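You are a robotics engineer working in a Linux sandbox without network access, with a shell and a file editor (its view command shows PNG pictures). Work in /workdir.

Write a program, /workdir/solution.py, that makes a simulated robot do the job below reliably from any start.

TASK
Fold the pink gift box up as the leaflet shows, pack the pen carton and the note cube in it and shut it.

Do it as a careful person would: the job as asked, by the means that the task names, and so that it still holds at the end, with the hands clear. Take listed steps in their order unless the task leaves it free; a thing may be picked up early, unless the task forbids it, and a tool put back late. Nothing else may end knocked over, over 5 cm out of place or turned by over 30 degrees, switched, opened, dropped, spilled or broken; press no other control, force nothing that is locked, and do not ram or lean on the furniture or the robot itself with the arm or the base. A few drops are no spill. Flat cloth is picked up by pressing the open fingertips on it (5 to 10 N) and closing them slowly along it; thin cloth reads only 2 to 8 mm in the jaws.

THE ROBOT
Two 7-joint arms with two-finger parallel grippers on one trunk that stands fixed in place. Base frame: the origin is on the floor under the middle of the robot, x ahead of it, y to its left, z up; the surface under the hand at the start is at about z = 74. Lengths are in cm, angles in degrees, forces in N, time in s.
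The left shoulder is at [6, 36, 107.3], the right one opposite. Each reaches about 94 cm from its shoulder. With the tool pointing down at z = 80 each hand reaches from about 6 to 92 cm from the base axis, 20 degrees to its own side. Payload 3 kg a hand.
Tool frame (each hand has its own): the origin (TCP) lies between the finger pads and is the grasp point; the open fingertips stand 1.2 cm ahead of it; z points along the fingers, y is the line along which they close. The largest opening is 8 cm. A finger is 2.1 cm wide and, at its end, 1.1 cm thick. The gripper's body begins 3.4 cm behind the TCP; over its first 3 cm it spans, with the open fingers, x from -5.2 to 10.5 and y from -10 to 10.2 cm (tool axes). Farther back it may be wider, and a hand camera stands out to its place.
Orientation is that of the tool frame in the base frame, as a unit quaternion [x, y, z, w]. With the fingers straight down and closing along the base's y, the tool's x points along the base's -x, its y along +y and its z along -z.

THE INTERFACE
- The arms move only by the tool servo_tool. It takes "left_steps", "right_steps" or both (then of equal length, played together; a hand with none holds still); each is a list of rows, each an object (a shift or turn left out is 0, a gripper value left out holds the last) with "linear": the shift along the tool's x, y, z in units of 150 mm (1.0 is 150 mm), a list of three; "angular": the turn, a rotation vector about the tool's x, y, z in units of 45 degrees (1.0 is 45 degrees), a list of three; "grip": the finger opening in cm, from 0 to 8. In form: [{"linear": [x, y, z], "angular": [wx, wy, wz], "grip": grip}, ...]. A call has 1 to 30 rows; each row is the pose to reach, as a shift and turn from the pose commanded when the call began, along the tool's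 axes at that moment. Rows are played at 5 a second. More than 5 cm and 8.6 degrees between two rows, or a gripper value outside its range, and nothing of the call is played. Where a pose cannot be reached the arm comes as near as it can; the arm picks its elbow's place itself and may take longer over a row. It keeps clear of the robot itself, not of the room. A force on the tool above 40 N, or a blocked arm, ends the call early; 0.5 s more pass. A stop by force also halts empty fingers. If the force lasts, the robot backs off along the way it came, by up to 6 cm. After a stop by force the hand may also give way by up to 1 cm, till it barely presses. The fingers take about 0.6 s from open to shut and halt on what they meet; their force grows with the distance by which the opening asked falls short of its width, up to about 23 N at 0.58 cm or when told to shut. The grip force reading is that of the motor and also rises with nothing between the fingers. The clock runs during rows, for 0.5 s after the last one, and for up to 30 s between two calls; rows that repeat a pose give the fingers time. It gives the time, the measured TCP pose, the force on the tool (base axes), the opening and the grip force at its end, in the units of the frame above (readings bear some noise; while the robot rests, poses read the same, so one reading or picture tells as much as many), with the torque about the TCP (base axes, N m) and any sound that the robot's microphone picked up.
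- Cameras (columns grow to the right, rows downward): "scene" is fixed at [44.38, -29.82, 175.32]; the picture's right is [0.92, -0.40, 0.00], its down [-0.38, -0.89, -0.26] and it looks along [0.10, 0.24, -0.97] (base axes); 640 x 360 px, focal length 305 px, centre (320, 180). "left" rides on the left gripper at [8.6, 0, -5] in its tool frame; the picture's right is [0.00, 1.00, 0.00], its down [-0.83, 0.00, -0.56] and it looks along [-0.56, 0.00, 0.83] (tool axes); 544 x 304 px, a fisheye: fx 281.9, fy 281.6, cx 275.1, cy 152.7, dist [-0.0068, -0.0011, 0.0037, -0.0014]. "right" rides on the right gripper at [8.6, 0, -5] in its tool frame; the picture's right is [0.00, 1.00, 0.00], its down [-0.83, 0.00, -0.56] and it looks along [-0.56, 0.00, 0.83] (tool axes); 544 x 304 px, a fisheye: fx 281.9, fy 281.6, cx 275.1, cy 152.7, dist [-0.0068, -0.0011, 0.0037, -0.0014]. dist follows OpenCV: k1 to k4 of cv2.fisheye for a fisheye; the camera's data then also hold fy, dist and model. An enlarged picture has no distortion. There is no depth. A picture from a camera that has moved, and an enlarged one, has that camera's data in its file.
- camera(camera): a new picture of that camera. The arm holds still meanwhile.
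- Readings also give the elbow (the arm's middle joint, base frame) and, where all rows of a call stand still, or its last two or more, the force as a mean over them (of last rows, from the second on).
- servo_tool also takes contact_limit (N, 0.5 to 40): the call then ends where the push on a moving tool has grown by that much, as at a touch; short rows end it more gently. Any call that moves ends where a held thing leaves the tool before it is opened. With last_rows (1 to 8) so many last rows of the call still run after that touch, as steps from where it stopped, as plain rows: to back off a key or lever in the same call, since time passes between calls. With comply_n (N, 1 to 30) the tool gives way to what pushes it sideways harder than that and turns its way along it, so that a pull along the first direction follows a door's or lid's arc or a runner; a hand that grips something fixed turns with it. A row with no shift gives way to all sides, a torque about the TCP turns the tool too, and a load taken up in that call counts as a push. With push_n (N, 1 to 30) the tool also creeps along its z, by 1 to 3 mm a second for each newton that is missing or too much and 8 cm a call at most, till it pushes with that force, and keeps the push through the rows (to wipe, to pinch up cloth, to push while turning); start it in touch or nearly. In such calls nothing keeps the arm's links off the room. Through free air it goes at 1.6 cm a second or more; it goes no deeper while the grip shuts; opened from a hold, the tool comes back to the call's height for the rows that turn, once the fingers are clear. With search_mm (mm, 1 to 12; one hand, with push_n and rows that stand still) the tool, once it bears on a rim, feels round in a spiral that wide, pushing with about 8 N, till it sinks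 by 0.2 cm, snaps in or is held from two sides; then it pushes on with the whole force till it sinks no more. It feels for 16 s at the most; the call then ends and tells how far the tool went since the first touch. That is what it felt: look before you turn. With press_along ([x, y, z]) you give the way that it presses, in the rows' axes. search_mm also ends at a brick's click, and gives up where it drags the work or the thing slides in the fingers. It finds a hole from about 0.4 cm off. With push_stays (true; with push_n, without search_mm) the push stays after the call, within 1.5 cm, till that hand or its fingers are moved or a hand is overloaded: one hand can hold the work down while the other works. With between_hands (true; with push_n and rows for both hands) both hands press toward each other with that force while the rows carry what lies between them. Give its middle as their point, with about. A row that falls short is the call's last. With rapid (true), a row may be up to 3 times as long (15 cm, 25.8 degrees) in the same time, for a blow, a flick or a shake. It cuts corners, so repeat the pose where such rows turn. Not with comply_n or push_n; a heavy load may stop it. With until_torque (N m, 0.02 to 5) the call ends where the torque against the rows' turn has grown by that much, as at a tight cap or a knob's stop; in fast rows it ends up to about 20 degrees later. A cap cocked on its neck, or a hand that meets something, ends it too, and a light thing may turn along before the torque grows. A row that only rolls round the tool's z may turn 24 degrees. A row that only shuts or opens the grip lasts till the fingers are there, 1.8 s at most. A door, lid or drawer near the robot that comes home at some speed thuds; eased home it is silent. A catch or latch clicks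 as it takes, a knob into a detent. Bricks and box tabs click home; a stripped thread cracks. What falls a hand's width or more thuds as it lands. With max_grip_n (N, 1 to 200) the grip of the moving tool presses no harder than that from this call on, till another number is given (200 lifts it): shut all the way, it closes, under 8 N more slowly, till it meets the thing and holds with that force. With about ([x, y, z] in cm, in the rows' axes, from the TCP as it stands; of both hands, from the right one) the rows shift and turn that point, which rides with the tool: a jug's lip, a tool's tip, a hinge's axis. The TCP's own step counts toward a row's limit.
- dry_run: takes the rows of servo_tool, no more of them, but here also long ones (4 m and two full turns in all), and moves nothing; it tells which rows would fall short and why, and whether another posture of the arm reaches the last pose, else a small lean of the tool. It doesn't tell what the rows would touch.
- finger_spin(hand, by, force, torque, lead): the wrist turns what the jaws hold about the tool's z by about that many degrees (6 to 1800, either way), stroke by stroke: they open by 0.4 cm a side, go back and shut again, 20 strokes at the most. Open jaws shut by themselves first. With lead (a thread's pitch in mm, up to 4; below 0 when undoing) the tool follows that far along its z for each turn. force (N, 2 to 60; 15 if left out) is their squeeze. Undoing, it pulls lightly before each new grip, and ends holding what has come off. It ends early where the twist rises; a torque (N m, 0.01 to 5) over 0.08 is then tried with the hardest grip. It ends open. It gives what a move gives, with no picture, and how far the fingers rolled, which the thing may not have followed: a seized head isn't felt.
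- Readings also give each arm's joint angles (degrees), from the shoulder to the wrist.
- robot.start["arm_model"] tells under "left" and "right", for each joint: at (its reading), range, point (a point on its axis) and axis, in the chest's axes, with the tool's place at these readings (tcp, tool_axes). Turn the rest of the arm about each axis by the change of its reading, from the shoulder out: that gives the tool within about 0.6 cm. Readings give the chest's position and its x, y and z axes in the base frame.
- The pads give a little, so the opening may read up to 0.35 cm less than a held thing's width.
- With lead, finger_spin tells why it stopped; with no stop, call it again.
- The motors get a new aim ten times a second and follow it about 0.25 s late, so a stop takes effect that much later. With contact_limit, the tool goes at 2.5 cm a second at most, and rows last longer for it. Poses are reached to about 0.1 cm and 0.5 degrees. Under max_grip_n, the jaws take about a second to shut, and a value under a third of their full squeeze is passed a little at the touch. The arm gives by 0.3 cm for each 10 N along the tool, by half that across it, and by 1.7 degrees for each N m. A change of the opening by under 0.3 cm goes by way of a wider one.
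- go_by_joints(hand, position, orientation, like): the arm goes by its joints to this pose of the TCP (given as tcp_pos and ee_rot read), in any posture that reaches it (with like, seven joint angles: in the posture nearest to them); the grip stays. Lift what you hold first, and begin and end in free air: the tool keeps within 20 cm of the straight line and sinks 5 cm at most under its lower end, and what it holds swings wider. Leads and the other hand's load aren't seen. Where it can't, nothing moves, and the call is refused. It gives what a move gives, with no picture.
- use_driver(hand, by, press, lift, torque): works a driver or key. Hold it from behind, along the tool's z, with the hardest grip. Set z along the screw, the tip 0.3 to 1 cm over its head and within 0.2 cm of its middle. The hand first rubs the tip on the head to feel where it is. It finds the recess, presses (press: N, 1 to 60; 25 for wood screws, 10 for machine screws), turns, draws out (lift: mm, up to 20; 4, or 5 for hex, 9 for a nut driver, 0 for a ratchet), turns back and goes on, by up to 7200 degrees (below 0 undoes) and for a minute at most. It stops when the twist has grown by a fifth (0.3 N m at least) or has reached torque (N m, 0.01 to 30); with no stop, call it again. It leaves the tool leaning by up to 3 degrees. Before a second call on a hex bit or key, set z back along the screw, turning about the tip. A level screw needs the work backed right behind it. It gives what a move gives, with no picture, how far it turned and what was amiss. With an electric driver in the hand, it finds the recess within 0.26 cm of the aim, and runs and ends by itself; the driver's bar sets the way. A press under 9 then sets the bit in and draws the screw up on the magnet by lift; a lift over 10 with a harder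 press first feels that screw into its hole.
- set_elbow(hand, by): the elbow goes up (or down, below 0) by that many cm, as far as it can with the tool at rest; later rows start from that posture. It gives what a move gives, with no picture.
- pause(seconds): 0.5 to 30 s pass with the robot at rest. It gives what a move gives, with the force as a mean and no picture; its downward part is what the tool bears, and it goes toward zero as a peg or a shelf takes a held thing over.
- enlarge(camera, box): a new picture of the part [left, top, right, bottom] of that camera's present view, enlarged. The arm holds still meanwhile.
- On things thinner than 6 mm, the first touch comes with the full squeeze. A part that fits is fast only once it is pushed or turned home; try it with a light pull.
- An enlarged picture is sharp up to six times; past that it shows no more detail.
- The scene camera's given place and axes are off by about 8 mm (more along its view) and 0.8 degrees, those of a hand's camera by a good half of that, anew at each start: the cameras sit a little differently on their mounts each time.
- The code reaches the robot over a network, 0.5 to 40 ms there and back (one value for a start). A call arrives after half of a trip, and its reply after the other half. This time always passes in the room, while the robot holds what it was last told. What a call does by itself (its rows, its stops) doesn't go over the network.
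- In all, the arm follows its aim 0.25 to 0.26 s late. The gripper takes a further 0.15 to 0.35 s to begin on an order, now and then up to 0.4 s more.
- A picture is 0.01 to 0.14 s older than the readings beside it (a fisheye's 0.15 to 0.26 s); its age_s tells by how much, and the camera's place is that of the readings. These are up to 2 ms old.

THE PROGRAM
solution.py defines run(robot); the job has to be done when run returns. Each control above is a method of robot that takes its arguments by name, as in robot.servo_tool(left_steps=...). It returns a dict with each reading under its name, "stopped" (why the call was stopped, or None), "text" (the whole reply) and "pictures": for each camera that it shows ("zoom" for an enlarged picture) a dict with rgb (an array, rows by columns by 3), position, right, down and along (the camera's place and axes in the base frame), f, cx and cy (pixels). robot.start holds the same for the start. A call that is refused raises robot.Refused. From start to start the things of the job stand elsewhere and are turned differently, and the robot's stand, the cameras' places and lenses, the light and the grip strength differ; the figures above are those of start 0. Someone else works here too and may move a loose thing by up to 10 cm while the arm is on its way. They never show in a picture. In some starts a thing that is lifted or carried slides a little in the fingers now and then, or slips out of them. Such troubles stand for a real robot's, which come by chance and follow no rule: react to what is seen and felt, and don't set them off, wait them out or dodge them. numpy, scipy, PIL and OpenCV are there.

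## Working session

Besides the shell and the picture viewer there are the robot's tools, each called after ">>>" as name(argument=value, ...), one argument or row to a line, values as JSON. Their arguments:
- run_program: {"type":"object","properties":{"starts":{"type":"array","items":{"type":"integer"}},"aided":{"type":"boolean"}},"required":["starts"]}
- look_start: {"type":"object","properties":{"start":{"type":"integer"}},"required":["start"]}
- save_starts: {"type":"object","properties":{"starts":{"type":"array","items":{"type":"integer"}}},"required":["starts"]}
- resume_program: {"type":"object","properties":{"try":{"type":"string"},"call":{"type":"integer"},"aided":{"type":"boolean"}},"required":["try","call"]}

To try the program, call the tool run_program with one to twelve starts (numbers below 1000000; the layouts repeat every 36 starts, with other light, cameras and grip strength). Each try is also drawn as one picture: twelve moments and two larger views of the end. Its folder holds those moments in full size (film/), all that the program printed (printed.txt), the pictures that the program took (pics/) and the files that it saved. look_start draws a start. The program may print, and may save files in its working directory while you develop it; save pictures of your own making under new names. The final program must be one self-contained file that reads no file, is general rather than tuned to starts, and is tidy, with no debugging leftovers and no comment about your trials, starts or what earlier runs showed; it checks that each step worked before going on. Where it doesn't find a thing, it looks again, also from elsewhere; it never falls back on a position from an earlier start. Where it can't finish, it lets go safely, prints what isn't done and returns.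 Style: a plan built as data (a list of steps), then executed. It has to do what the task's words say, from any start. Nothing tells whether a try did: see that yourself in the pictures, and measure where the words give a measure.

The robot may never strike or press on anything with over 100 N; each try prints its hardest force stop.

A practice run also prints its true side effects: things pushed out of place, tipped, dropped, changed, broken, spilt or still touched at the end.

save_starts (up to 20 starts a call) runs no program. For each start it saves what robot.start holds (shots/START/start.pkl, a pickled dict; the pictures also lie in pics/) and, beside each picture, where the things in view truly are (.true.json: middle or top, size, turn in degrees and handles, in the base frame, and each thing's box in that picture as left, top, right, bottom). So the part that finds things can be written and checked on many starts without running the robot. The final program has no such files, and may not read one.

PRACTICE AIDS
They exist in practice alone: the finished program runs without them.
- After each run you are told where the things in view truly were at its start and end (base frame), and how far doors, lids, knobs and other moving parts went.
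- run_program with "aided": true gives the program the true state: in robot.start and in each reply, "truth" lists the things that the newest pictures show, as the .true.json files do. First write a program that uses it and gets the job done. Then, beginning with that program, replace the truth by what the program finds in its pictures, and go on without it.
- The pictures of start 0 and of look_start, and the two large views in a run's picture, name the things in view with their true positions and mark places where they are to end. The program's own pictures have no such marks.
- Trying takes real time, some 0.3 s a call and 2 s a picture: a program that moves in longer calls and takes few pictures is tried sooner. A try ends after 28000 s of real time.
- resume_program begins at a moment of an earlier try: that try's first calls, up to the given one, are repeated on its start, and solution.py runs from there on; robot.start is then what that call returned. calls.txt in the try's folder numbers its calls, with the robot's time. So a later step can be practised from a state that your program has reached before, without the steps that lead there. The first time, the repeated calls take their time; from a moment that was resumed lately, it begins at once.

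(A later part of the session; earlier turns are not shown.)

```bash
cd /workdir; cat src/c_arms.py src/z_plan.py
```

```text
# ---------------------------------------------------------------- moving

Way = namedtuple("Way", "tip turn grip", defaults=(None, None, None))
Way.__doc__ = "A place for the fingertips, an orientation and an opening; what is left out stays."
STILL = Way()
TIP = np.array([0, 0, 1.2])
DOWN = Rotation.from_quat([0, 1, 0, 0])
SHOULDER = {LEFT: np.array([6.0, 36.0]), RIGHT: np.array([6.0, -36.0])}
EASY_REACH, HAND_LENGTH = 76.5, 22.0
EASY_POSTURE = [10, 10, 0, 125, 0, 40, 10]
ELBOW_ASIDE = [-85, 30, 85, 150, -55, 30, 50]
ELBOW_OUT = [-45, 35, 75, 148, -50, 35, -25]
WRIST_OVER = [-13, 5, 50, 142, -100, 15, 37]
UPPER_ARM, FOREARM, WRIST = 2, 4, 5
FULL_GRIP = 200


def hand_axes(fingers, camera):
    """The orientation with the fingers along one direction and the camera on the side of the other."""
    z = np.array(fingers, float) / np.linalg.norm(fingers)
    y = np.cross(z, camera) / np.linalg.norm(np.cross(z, camera))
    return Rotation.from_matrix(np.stack([np.cross(y, z), y, z], 1))


def upright(u, v):
    return hand_axes((0, 0, -1), (u, v, 0))


def from_side(side, pitch):
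    c, s = cos_sin(pitch)
    return hand_axes((-side * c, 0, -s), (0, 0, 1))


def from_front(pitch):
    c, s = cos_sin(pitch)
    return hand_axes((0, c, -s), (0, 1, 0))


def along_wall(side, angle, lean=0.0):
    """Jaws astride a front wall that stands at this angle, with the camera out to one side."""
    c, s = cos_sin(angle)
    return hand_axes((0, c, -s), (side, 0, 0)) * about("y", -lean)


FACING = upright(0, -1)


def tilt_and_roll(side, turn):
    """An orientation as a tilt from straight down and a roll that lies within the wrist's range."""
    fingers = turn.apply([0, 0, 1])
    axis = np.cross([0, 0, -1], fingers)
    tilt = axis / (np.linalg.norm(axis) + 1e-12) * np.degrees(np.arctan2(np.linalg.norm(axis), -fingers[2]))
    camera = (Rotation.from_rotvec(-tilt, degrees=True) * turn).apply([1, 0, 0])
    return np.array([*tilt[:2], wrapped(np.degrees(np.arctan2(-side * camera[1], -camera[0])) - 55) + 55])


def orientation(side, values):
    return Rotation.from_rotvec([*values[:2], 0], degrees=True) * about("z", side * values[2]) * DOWN


def reaching(side, point):
    """The tilt that keeps the wrist within easy reach while the fingertips are at this point."""
    out = np.asarray(point)[:2] - SHOULDER[side]
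    angle = np.arcsin(np.clip((np.linalg.norm(out) - EASY_REACH) / HAND_LENGTH, 0, 0.6))
    return Rotation.from_rotvec(np.array([out[1], -out[0], 0]) / np.linalg.norm(out) * angle)


def corner_drop(turn, opening=0.0):
    """How far the fingertips' lowest corner lies below their middle."""
    return abs(turn.as_matrix()[2]) @ (1.05, opening / 2 + 1.1, 0)


class Arms:
    """Turns paths of Ways into rows, and keeps track of what each hand was last told."""

    def __init__(self, robot):
        self.robot, self.reading, self.clicks = robot, robot.start, 0
        self.aim = {side: self.pose(side) for side in SIDES}

    def pose(self, side):
        turn = Rotation.from_quat(self.reading[NAME[side] + "_ee_rot"])
        return Way(np.array(self.reading[NAME[side] + "_tcp_pos"]) + turn.apply(TIP), turn)

    def gap(self, side):
        return self.reading[NAME[side] + "_finger_gap"]

    def holds(self, side):
        return self.gap(side) > 0.12 and self.reading[NAME[side] + "_gripper_force"] > 5

    def force(self, side):
        return np.array(self.reading[NAME[side] + "_contact_force"])

    def shifted(self, side, shift, grip=None):
        return Way(self.aim[side].tip + shift, None, grip)

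    def rows(self, side, path, speed):
        tip, turn, _ = self.aim[side]
        rows = []
        for way in path:
            next_tip, next_turn = (tip if way.tip is None else way.tip), (turn if way.turn is None else way.turn)
            start, end = tilt_and_roll(side, turn), tilt_and_roll(side, next_turn)
            swing = np.linalg.norm(end[:2] - start[:2]) * 0.4 + np.linalg.norm(end - start)
            count = max(1, int(np.ceil(max(np.linalg.norm(next_tip - tip) / speed, swing / 8.4) - 1e-6)))
            rows += [Way(tip + (next_tip - tip) * part, orientation(side, start + (end - start) * part), way.grip)
                     for part in np.arange(1, count + 1) / count]
            tip, turn = next_tip, next_turn
        return rows

    def steps(self, side, rows):
        tip, turn, _ = self.aim[side]
        steps = []
        for row in rows:
            shift = row.tip - row.turn.apply(TIP) - tip + turn.apply(TIP)
            steps.append({"linear": (turn.inv().apply(shift) / 15).tolist(),
                          "angular": ((turn.inv() * row.turn).as_rotvec(degrees=True) / 45).tolist()})
            if row.grip is not None:
                steps[-1]["grip"] = float(np.clip(row.grip, 0, 8))
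        return steps

    def together(self, paths, speed=4.5, dodges=3, **options):
        """Play a path for each hand, at most speed cm a row. Tells whether the paths were played to their end.

        Where the wrists would meet, an empty hand leans outward about its fingertips and goes on.
        """
        rows = {side: self.rows(side, path, speed) for side, path in paths.items()}
        count = max(map(len, rows.values()))
        rows = {side: own + own[-1:] * (count - len(own)) for side, own in rows.items()}
        for first in range(0, count, 30):
            chunk = {side: own[first:first + 30] for side, own in rows.items()}
            self.reading = self.robot.servo_tool(
                **{NAME[side] + "_steps": self.steps(side, own) for side, own in chunk.items()}, **options)
            text, stop = self.reading["text"], self.reading["stopped"] or ""
            self.clicks += "heard: click" in text
            short = "short by" in text or "as far as the arm can" in text
            self.aim.update({side: self.pose(side) if stop or short else own[-1] for side, own in chunk.items()})
            crowded = re.search(r"(left|right) hand out of reach.*row (\d+): the arm would meet the other", text)
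            side = crowded and (LEFT if crowded[1] == "left" else RIGHT)
            if crowded and dodges and not self.holds(side):
                rest = {hand: own[first + int(crowded[2]) - 1:] for hand, own in rows.items()}
                rest[side] = [row._replace(turn=about("x", 6 * side) * row.turn) for row in rest[side]]
                return self.together(rest, speed, dodges - 1, **options)
            if short:
                raise OutOfReach("a pose is out of the arm's reach")
            jolt = re.search(r"stopped in row (\d+).*passed its limit", text)
            if jolt:
                self.aim = {side: self.pose(side) for side in SIDES}
                rest = {side: own[first + max(0, int(jolt[1]) - 2):] for side, own in rows.items()}
                return "contact_limit" not in options and self.go_on_gently(rest, options)
            if stop and "as much as was asked" not in stop and "left the tool" not in stop:
                raise Blocked("the arm was blocked")
            if stop:
                return False
        return True

    def go_on_gently(self, paths, options):
        """After a jolt, try the rest of the way slowly; only a hand that is held up again counts as blocked."""
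        self.together(paths, 1.0, contact_limit=16, **options)
        if any(np.linalg.norm(self.aim[side].tip - path[-1].tip) > 0.6 for side, path in paths.items()):
            raise Blocked("the hand was blocked")
        return True

    def move(self, side, *path, speed=4.5, **options):
        return self.together({side: list(path)}, speed, **options)

    def settle(self, paths, speed=4.5):
        """Play paths that end in free air, and go on from where the hands then truly are."""
        self.together({side: [*path, STILL, STILL] for side, path in paths.items()}, speed)
        for side in paths:
            self.aim[side] = Way(self.pose(side).tip, self.aim[side].turn)

    def stage(self, side, *path, speed=4.5):
        self.settle({side: path}, speed)

    def grip(self, side, opening):
        """Open or shut the jaws and give the opening that they reach."""
        if not self.move(side, *[Way(grip=opening)] * 3):
            self.move(side, *[Way(grip=opening)] * 3)
        return self.gap(side)

    def wait(self, seconds):
        self.reading = self.robot.pause(seconds=seconds)

    def joint(self, side, number):
        return self.reading[NAME[side] + "_joint angles"][number]

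    def swing(self, side, way, posture):
        """Go through free air to a pose, in the posture nearest to these joint angles if that can be had."""
        try:
            self.reading = self.robot.go_by_joints(hand=NAME[side], position=(way.tip - way.turn.apply(TIP)).tolist(),
                                                   orientation=way.turn.as_quat().tolist(), like=posture)
            self.aim[side] = self.pose(side)
        except self.robot.Refused:
            self.stage(side, way)

    def adopt(self, side, posture):
        """Take up a posture, given for a hand without roll, and leave the hand where it is."""
        roll = tilt_and_roll(side, self.aim[side].turn)[2]
        self.swing(side, self.aim[side], [*posture[:-1], float(posture[-1] - roll)])

    def ease(self, side):
        """Give the arm its usual posture again if elbow or wrist have wandered."""
        if max(abs(self.joint(side, UPPER_ARM)), abs(self.joint(side, FOREARM))) > 24:
            self.adopt(side, EASY_POSTURE)

    def keep_wrist_bent(self, side):
        """Put the elbow aside if the wrist is about to straighten, for there it may flip over."""
        if self.joint(side, WRIST) < 27:
            self.adopt(side, ELBOW_ASIDE)


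# ---------------------------------------------------------------- the plan

PLAN = [
    ("look over the table", survey),
    ("set the pen carton aside", set_aside, PEN),
    ("set the note cube aside", set_aside, CUBE),
    ("slide the flat box to the table's edge", slide_to_edge),
    ("lift the front wall", break_front_crease),
    ("carry the box onto the table", carry_blank_in),
    ("bend the back crease", break_back_crease),
    ("stand the front wall up", set_front_wall),
    ("stand the back wall up", set_back_wall),
    ("hold the box with the right hand", hold_box, RIGHT, 7, 12, 2.4),
    ("fold the left ears in", fold_ears, LEFT),
    ("raise the left side", raise_side, LEFT, 73),
    ("fold the left inner wall over", fold_inner_wall, LEFT, 73),
    ("hold the back wall upright", steady_lid, RIGHT),
    ("lock the left side", lock_side, LEFT),
    ("let go of the back wall", leave_lid, RIGHT),
    ("look at the box", measure_afresh),
    ("hold the box with the left hand", hold_box, LEFT, 7, 12, 2.4),
    ("fold the right ears in", fold_ears, RIGHT),
    ("press the right ears home", press_ears_home, RIGHT),
    ("raise the right side", raise_side, RIGHT, 85),
    ("fold the right inner wall over", fold_inner_wall, RIGHT, 85),
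    ("lock the right side", lock_side, RIGHT),
    ("fold the right wing", fold_wing, RIGHT),
    ("let go of the box", release_box),
    ("hold the box with the right hand", hold_box, RIGHT, 1.6, 7, 3.2),
    ("fold the left wing", fold_wing, LEFT),
    ("fold the tuck flap", fold_flap),
    ("let go of the box", release_box),
    ("pack the pen carton", pack, PEN),
    ("pack the note cube", pack, CUBE),
    ("shut the lid", shut_lid),
]


def let_go_safely(job):
    """Set down what is carried, open the jaws and draw both hands back."""
    arms = job.arms
    for side in SIDES:
        with suppress(Failed, job.robot.Refused):
            if arms.holds(side) and arms.gap(side) > 3:
                arms.move(side, arms.shifted(side, (0, 0, TABLE - arms.aim[side].tip[2])), speed=1, contact_limit=5)
            arms.grip(side, arms.gap(side) + 2)
        with suppress(Failed, job.robot.Refused):
            back = arms.aim[side].turn.apply([0, 0, -7])
            arms.move(side, arms.shifted(side, back), arms.shifted(side, back + (0, 0, 12)), speed=2)


def run(robot):
    job = Job(robot)
    for number, (title, step, *details) in enumerate(PLAN):
        try:
            step(job, *details)
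            require(job.anchor is None or job.anchor.holds(), "the front wall has slipped from the fingers")
        except (Failed, robot.Refused) as trouble:
            let_go_safely(job)
            print(f"Could not {title}: {trouble}.")
            print("Not done:", "; ".join(entry[0] for entry in PLAN[number:]))
            return
    print("The box is folded, packed and shut.")
```

```bash
cd /workdir; cat src/f_close.py
```

```text
# ---------------------------------------------------------------- wings and tuck flap

def fold_wing(job, side):
    """Sweep the lid's wing round with one finger and pinch it flat, so that it springs back to just past square."""
    arms, turn = job.arms, from_side(side, 35)

    def behind(u, v, z):
        return job.at(side * (u + 0.6), v + 3.85, z, turn, 5.5)

    arms.move(side, job.at(side * 25, 4, 16, from_side(side, 60), 5.5), job.at(side * 22, 10, 13, turn))
    arms.stage(side, behind(18, 8.4, 11.5))
    arms.move(side, behind(12.3, 8.4, 11.5), speed=3)
    arms.move(side, *(behind(*spot) for spot in ((12.3, 4.6, 11.5), (11.8, 3.4, 11.5), (11, 2.4, 11.8), (9.9, 1.8, 12.4),
                                                 (8.6, 1.8, 13), (7.4, 2, 13), (6.3, 2.3, 13))), STILL, speed=0.6)
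    arms.move(side, *(job.at(side * 6.9, 6.3, 13, grip=opening) for opening in (5, 4, 3, 2, 0, 0, 0, 0, 0, 0)))
    layers = arms.gap(side)
    arms.move(side, *[job.at(side * 6.9, 5, 13, grip=5)] * 3, job.at(side * 16, 5, 16), speed=2)
    arms.move(side, job.at(side * 25, 0, 20, from_side(side, 60)))
    require(0.36 < layers < 0.8, "the wing has not come round")
    job.folds["wing", side] = 95


def on_lid(ajar, along):
    """v and z of a point on the lid, this far from its crease, when the lid is this many degrees from shut."""
    c, s = cos_sin(ajar)
    return np.array([np.interp(ajar, (92, 110), (5.9, 6.45)) - along * c, 5.63 + along * s])


def lid_ajar(job):
    return 180 - job.folds["back"] - job.folds["lid"]


def on_flap(job, ajar, tilt, out=1.1, grip=None):
    """Jaws on the tuck flap, which leans to the front by tilt."""
    c, s = cos_sin(tilt)
    return job.at(-4.5, *(on_lid(ajar, LID) + out * np.array([-s, c])), along_wall(LEFT, 90 - tilt, 7), grip)


def fold_flap(job):
    """Keep the tuck flap upright and lay the lid back under it. The lid stays leaning back, clear for packing."""
    arms = job.arms
    arms.move(LEFT, job.at(-25, 2, 28, upright(-1, 0), 5))
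    arms.swing(LEFT, job.at(-22, 5, 28, upright(-1, 0)), ELBOW_OUT)
    arms.stage(LEFT, job.at(-8, 6.5, 28), on_flap(job, 93, 0, out=6.5))
    arms.move(LEFT, on_flap(job, 93, 0), speed=2)
    require(0.12 < arms.grip(LEFT, 0) < 0.5, "the tuck flap is not in the fingers")
    arms.move(LEFT, *(on_flap(job, ajar, np.interp(ajar, (116, 170), (0, 17))) for ajar in sweep(93, 170, 6)), *[STILL] * 5)
    arms.move(LEFT, *(on_flap(job, ajar, 16) for ajar in sweep(162, 128, 7)))
    arms.grip(LEFT, 4)
    arms.move(LEFT, on_flap(job, 128, 16, out=8), job.at(-24, 6, 24, upright(-1, 0), 8), speed=3)
    job.folds.update(back=84, lid=-31, flap=52)
    measure(job, [LEFT], {"lid": 8, "flap": 10})
    require(job.folds["flap"] > 35 and lid_ajar(job) > 118, "tuck flap and lid are not bent as they should be")


# ---------------------------------------------------------------- packing

Berth = namedtuple("Berth", "v turn roll lean release opening")
BERTHS = {PEN: Berth(-2.25, upright(-1, 0), 90, 0, 3.9, 4.7), CUBE: Berth(2.85, FACING, 0, 12, 2.0, 6.5)}
OFF_MIDDLE = 1.0


def pen_in_fingers(job, lean):
    """The middle of the carried pen carton, from the hand's own picture; None if it is gone or hangs askew."""
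    view, (tip, turn, _) = job.look(PEN.hand), job.arms.pose(PEN.hand)
    faces = [face * (1, 1, -1) + (0, 0, PEN.size[2] - GRASP_DEPTH) for face in block_faces(PEN.size)]

    def faces_of(values, eye=None):
        return [tip + (turn * about("y", lean + values[3])).apply(face + values[:3]) for face in faces]

    def overlap(values):
        covered = view.cover(faces_of(values)) > 0
        return (covered & view.colours["blue"]).sum() - (covered & (view.colours["wood"] | view.colours["pink"])).sum()

    guesses = [np.array([slid - OFF_MIDDLE, 0, 0, tilt]) for slid, tilt in product(sweep(-2.5, 2.5, 0.25), (0, -6, 6, 12))]
    values, share = fit_outline([view], faces_of, max(guesses, key=overlap), (0.5, 0.2, 0.3, 5), PEN.colour)
    well_held = holding(job, PEN) and share > 0.3 and abs(values[0] + OFF_MIDDLE) < 3 and abs(values[3]) < 15
    return np.vstack(faces_of(values)).mean(0) if well_held else None


def lower_into_box(job, item, lean):
    """Carry the held item in from the front and let it down over its berth. Tells whether it is still well held.

    The pen carton has to lie in the very middle, to leave room for the lid's wings at both its ends.
    """
    arms, side, berth = job.arms, item.hand, BERTHS[item]
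    u, v, _ = (0, berth.v, 0) + OFF_MIDDLE * berth.turn.apply([1, 0, 0])
    if not arms.move(side, job.at(side * 25, -8, 4.5, berth.turn * about("y", -lean)), job.at(side * 21, -8, 8), speed=3.5):
        return False
    measure(job, [-side])
    arms.stage(side, job.at(0, -8, 8), job.at(u, v, 8), speed=3.5)
    for height in (8, berth.release):
        arms.move(side, job.at(u, v, height), STILL, speed=0.8, contact_limit=6)
        if not holding(job, item):
            return False
        if item is PEN:
            middle = pen_in_fingers(job, lean)
            if middle is None:
                return False
            u -= job.box.local(middle)[0]
            arms.move(side, job.at(u, v, job.box.local(arms.aim[side].tip)[2]), STILL, speed=0.5, contact_limit=6)
    return True


def packed(job, item, view):
    """Does this picture from above show the item on its berth?"""
    place, _ = fit_item(item, Place(*job.box.point((0, BERTHS[item].v, 0))[:2], job.box.yaw), [view], CARD)
    u, v, _ = job.box.local((place.x, place.y, 0))
    top = view.cover([place.point(block_faces(item.size)[1])]) > 0
    return view.colours[item.colour][top].mean() > 0.2 and abs(u) < 9 - item.size[0] / 2 and abs(v) < 6 - item.size[1] / 2


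def pack(job, item):
    arms, side, berth = job.arms, item.hand, BERTHS[item]
    for _ in range(6):
        lean = pick_up(job, item, berth.roll, berth.lean, OFF_MIDDLE)
        arrived = lower_into_box(job, item, lean)
        arms.grip(side, berth.opening)
        arms.move(side, arms.shifted(side, (0, 0, 5)), speed=1.5)
        u, v, _ = job.box.local(arms.aim[side].tip)
        if not arrived:
            arms.move(side, job.at(u, min(v, -2), 24))
        arms.stage(side, job.at(0, -2.5 * (item is PEN), 14, berth.turn, 8))
        view = job.look(side)
        arms.move(side, job.at(0, -9, 16), job.at(side * 27, -9, 22))
        measure_afresh(job)
        if packed(job, item, view):
            return
        job.items[item] = find_item(job, item, job.look_with_both() + [job.look("scene")])
        u, v, _ = job.box.local((*job.items[item][:2], 0))
        require(abs(u) > 12 or abs(v) > 8, f"the {item.name} has come to lie badly in the box")
    raise Failed(f"the {item.name} keeps slipping from the fingers")


# ---------------------------------------------------------------- shutting the lid

def behind_lid(job, ajar, gap=0.0):
    """Shut fingertips that push the lid from behind: on its far edge at first, then nearer its crease."""
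    (c, s), (lean_c, lean_s) = cos_sin(ajar), cos_sin(15)
    face = on_lid(ajar, np.interp(ajar, (47, 55, 72, 80), (6, 7, 11, LID))) + (CARD / 2 + gap) * np.array([s, c])
    tip = face + 1.05 * np.clip((ajar - 15) / 4, -1, 1) * np.array([lean_c, -lean_s])
    tip -= np.interp(ajar, (67, 80), (0, 0.9)) * np.array([lean_s, lean_c])
    way = job.at(0, *tip, upright(0, 1) * about("y", -15), 0)
    return way._replace(turn=reaching(LEFT, job.box.point((0, tip[0] + 3.5, 0))) * way.turn)


def at_front(job, v, z):
    return job.at(0, v, z, from_front(35), 4)


def bring_lid_down(job):
    """With the right hand as a stop on the front wall, push the lid till it is two thirds shut."""
    arms, ajar = job.arms, max(lid_ajar(job) + 3, 55)
    start = behind_lid(job, ajar, gap=1.5)
    arms.together({LEFT: [job.at(-24, 8, 27, upright(-1, 1), 0), job.at(-12, 17, 27, upright(0, 1)),
                          start._replace(tip=np.append(start.tip[:2], TABLE + 25))],
                   RIGHT: [job.at(22, -14, 18, upright(1, 0), 4), job.at(10, -16, 14, upright(0.3, 1)), at_front(job, -14, 7)]})
    arms.settle({LEFT: [start], RIGHT: [at_front(job, -8, 6.2)]}, speed=3)
    arms.move(RIGHT, at_front(job, -6.2, 5.7))
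    arms.move(LEFT, *(behind_lid(job, angle) for angle in sweep(ajar, 35, 4)), STILL)
    arms.move(RIGHT, at_front(job, -7.5, 6.1), at_front(job, -12, 6.5), at_front(job, -12, 13), STILL, speed=2)
    job.folds.update(back=90, lid=54, flap=50)
    measure(job, [RIGHT], {"lid": 3, "flap": 5})


def bend_flap_under(job, lower):
    """Bend the flap under from the front, this much lower than usual. Tells whether the box stayed about where it was.

    The fingertips keep sliding up the flap, which presses the lid against the other hand and so holds the box.
    """
    def depth_seen():
        place, _, _ = fit_box(job.box, job.folds, {"lid": 3}, [job.look(LEFT)])
        return job.box.local((place.x, place.y, 0))[1]

    before = depth_seen()
    bending = ((-8.6, 12.6), (-7.6, 11.2), (-6.6, 10.05), (-5.85, 9.3), (-5.3, 8.95 - lower), (-4.42, 8.95 - lower))
    job.arms.move(RIGHT, *(at_front(job, *spot) for spot in bending), STILL, speed=0.4, contact_limit=18)
    slid = np.clip(depth_seen() - before, 0, 3)
    job.box = Place(*job.box.point((0, slid, 0))[:2], job.box.yaw)
    return slid < 0.4


def tuck_flap_in(job, lower):
    """Lower the bent flap behind the front wall with both hands. Tells whether it met no resistance."""
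    arms, ajar = job.arms, sweep(35, 17, 1.2)
    depths = np.interp(ajar, (17, 22.5, 28.5, 35), (-5.35, -5.02, -4.75, -4.42))
    heights = np.interp(ajar, (17, 22.5, 28.5, 35), (6.7, 7.3 - lower / 3, 8.05 - lower / 1.5, 8.95 - lower))
    entered = arms.together({LEFT: [behind_lid(job, angle) for angle in ajar],
                             RIGHT: [at_front(job, *spot) for spot in zip(depths, heights)]}, contact_limit=11)
    arms.move(RIGHT, at_front(job, -9, 6.9), at_front(job, -9, 4), speed=1)
    return entered and arms.force(LEFT)[2] < 11


def press_lid_home(job):
    """Press the lid down and push the front wall upright. Tells whether the lid came to bear on the box."""
    arms = job.arms
    shut = WALL + CARD / 2 + corner_drop(arms.aim[LEFT].turn)
    arms.move(LEFT, job.at(0, -0.3, shut - 0.5), speed=0.25, contact_limit=16)
    home = arms.pose(LEFT).tip[2] - TABLE < shut + 0.3 and arms.force(LEFT)[2] > 4
    arms.move(RIGHT, at_front(job, -6.6, 4), STILL, STILL, speed=0.4, contact_limit=5)
    return home


def back_off_lid(job):
    arms = job.arms
    arms.together({LEFT: [arms.shifted(LEFT, (0, 0, 1)), job.at(0, 7, 22)],
                   RIGHT: [at_front(job, -9, 4.5), at_front(job, -15, 11)]}, speed=2)
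    arms.move(RIGHT, job.at(12, -16, 16, upright(0.5, 1)), job.at(24, -12, 20, upright(1, 0)))


def lid_stands_open(job):
    """Seen from behind, a lid or flap that is not down hides the strip in front of the box."""
    job.arms.stage(LEFT, job.at(0, 7, 22, upright(0, 1), 8))
    job.arms.wait(3)
    view = job.look(LEFT)
    strip = view.cover([job.box.point(dense([(u, v, WALL + CARD) for u, v in mirrored([(7, -7.2), (7, -8.2)])]))]) > 0
    job.arms.move(LEFT, job.at(-16, 4, 27, upright(-1, 1)))
    return view.colours["pink"][strip].mean() > 0.25


def shut_lid(job):
    for lower in (0, 0.3, 0.5, 0.5):
        bring_lid_down(job)
        home = bend_flap_under(job, lower) and tuck_flap_in(job, lower) and press_lid_home(job)
        back_off_lid(job)
        stays_shut = not lid_stands_open(job)
        stand_by(job, LEFT, RIGHT)
        if home and stays_shut:
            return
        job.folds.update(back=90, lid=50, flap=55)
        measure(job, SIDES, {"lid": 8}, [{"lid": 10}, {"lid": 30}, {"lid": 85, "flap": 90}])
    raise Failed("the tuck flap does not go in")
```

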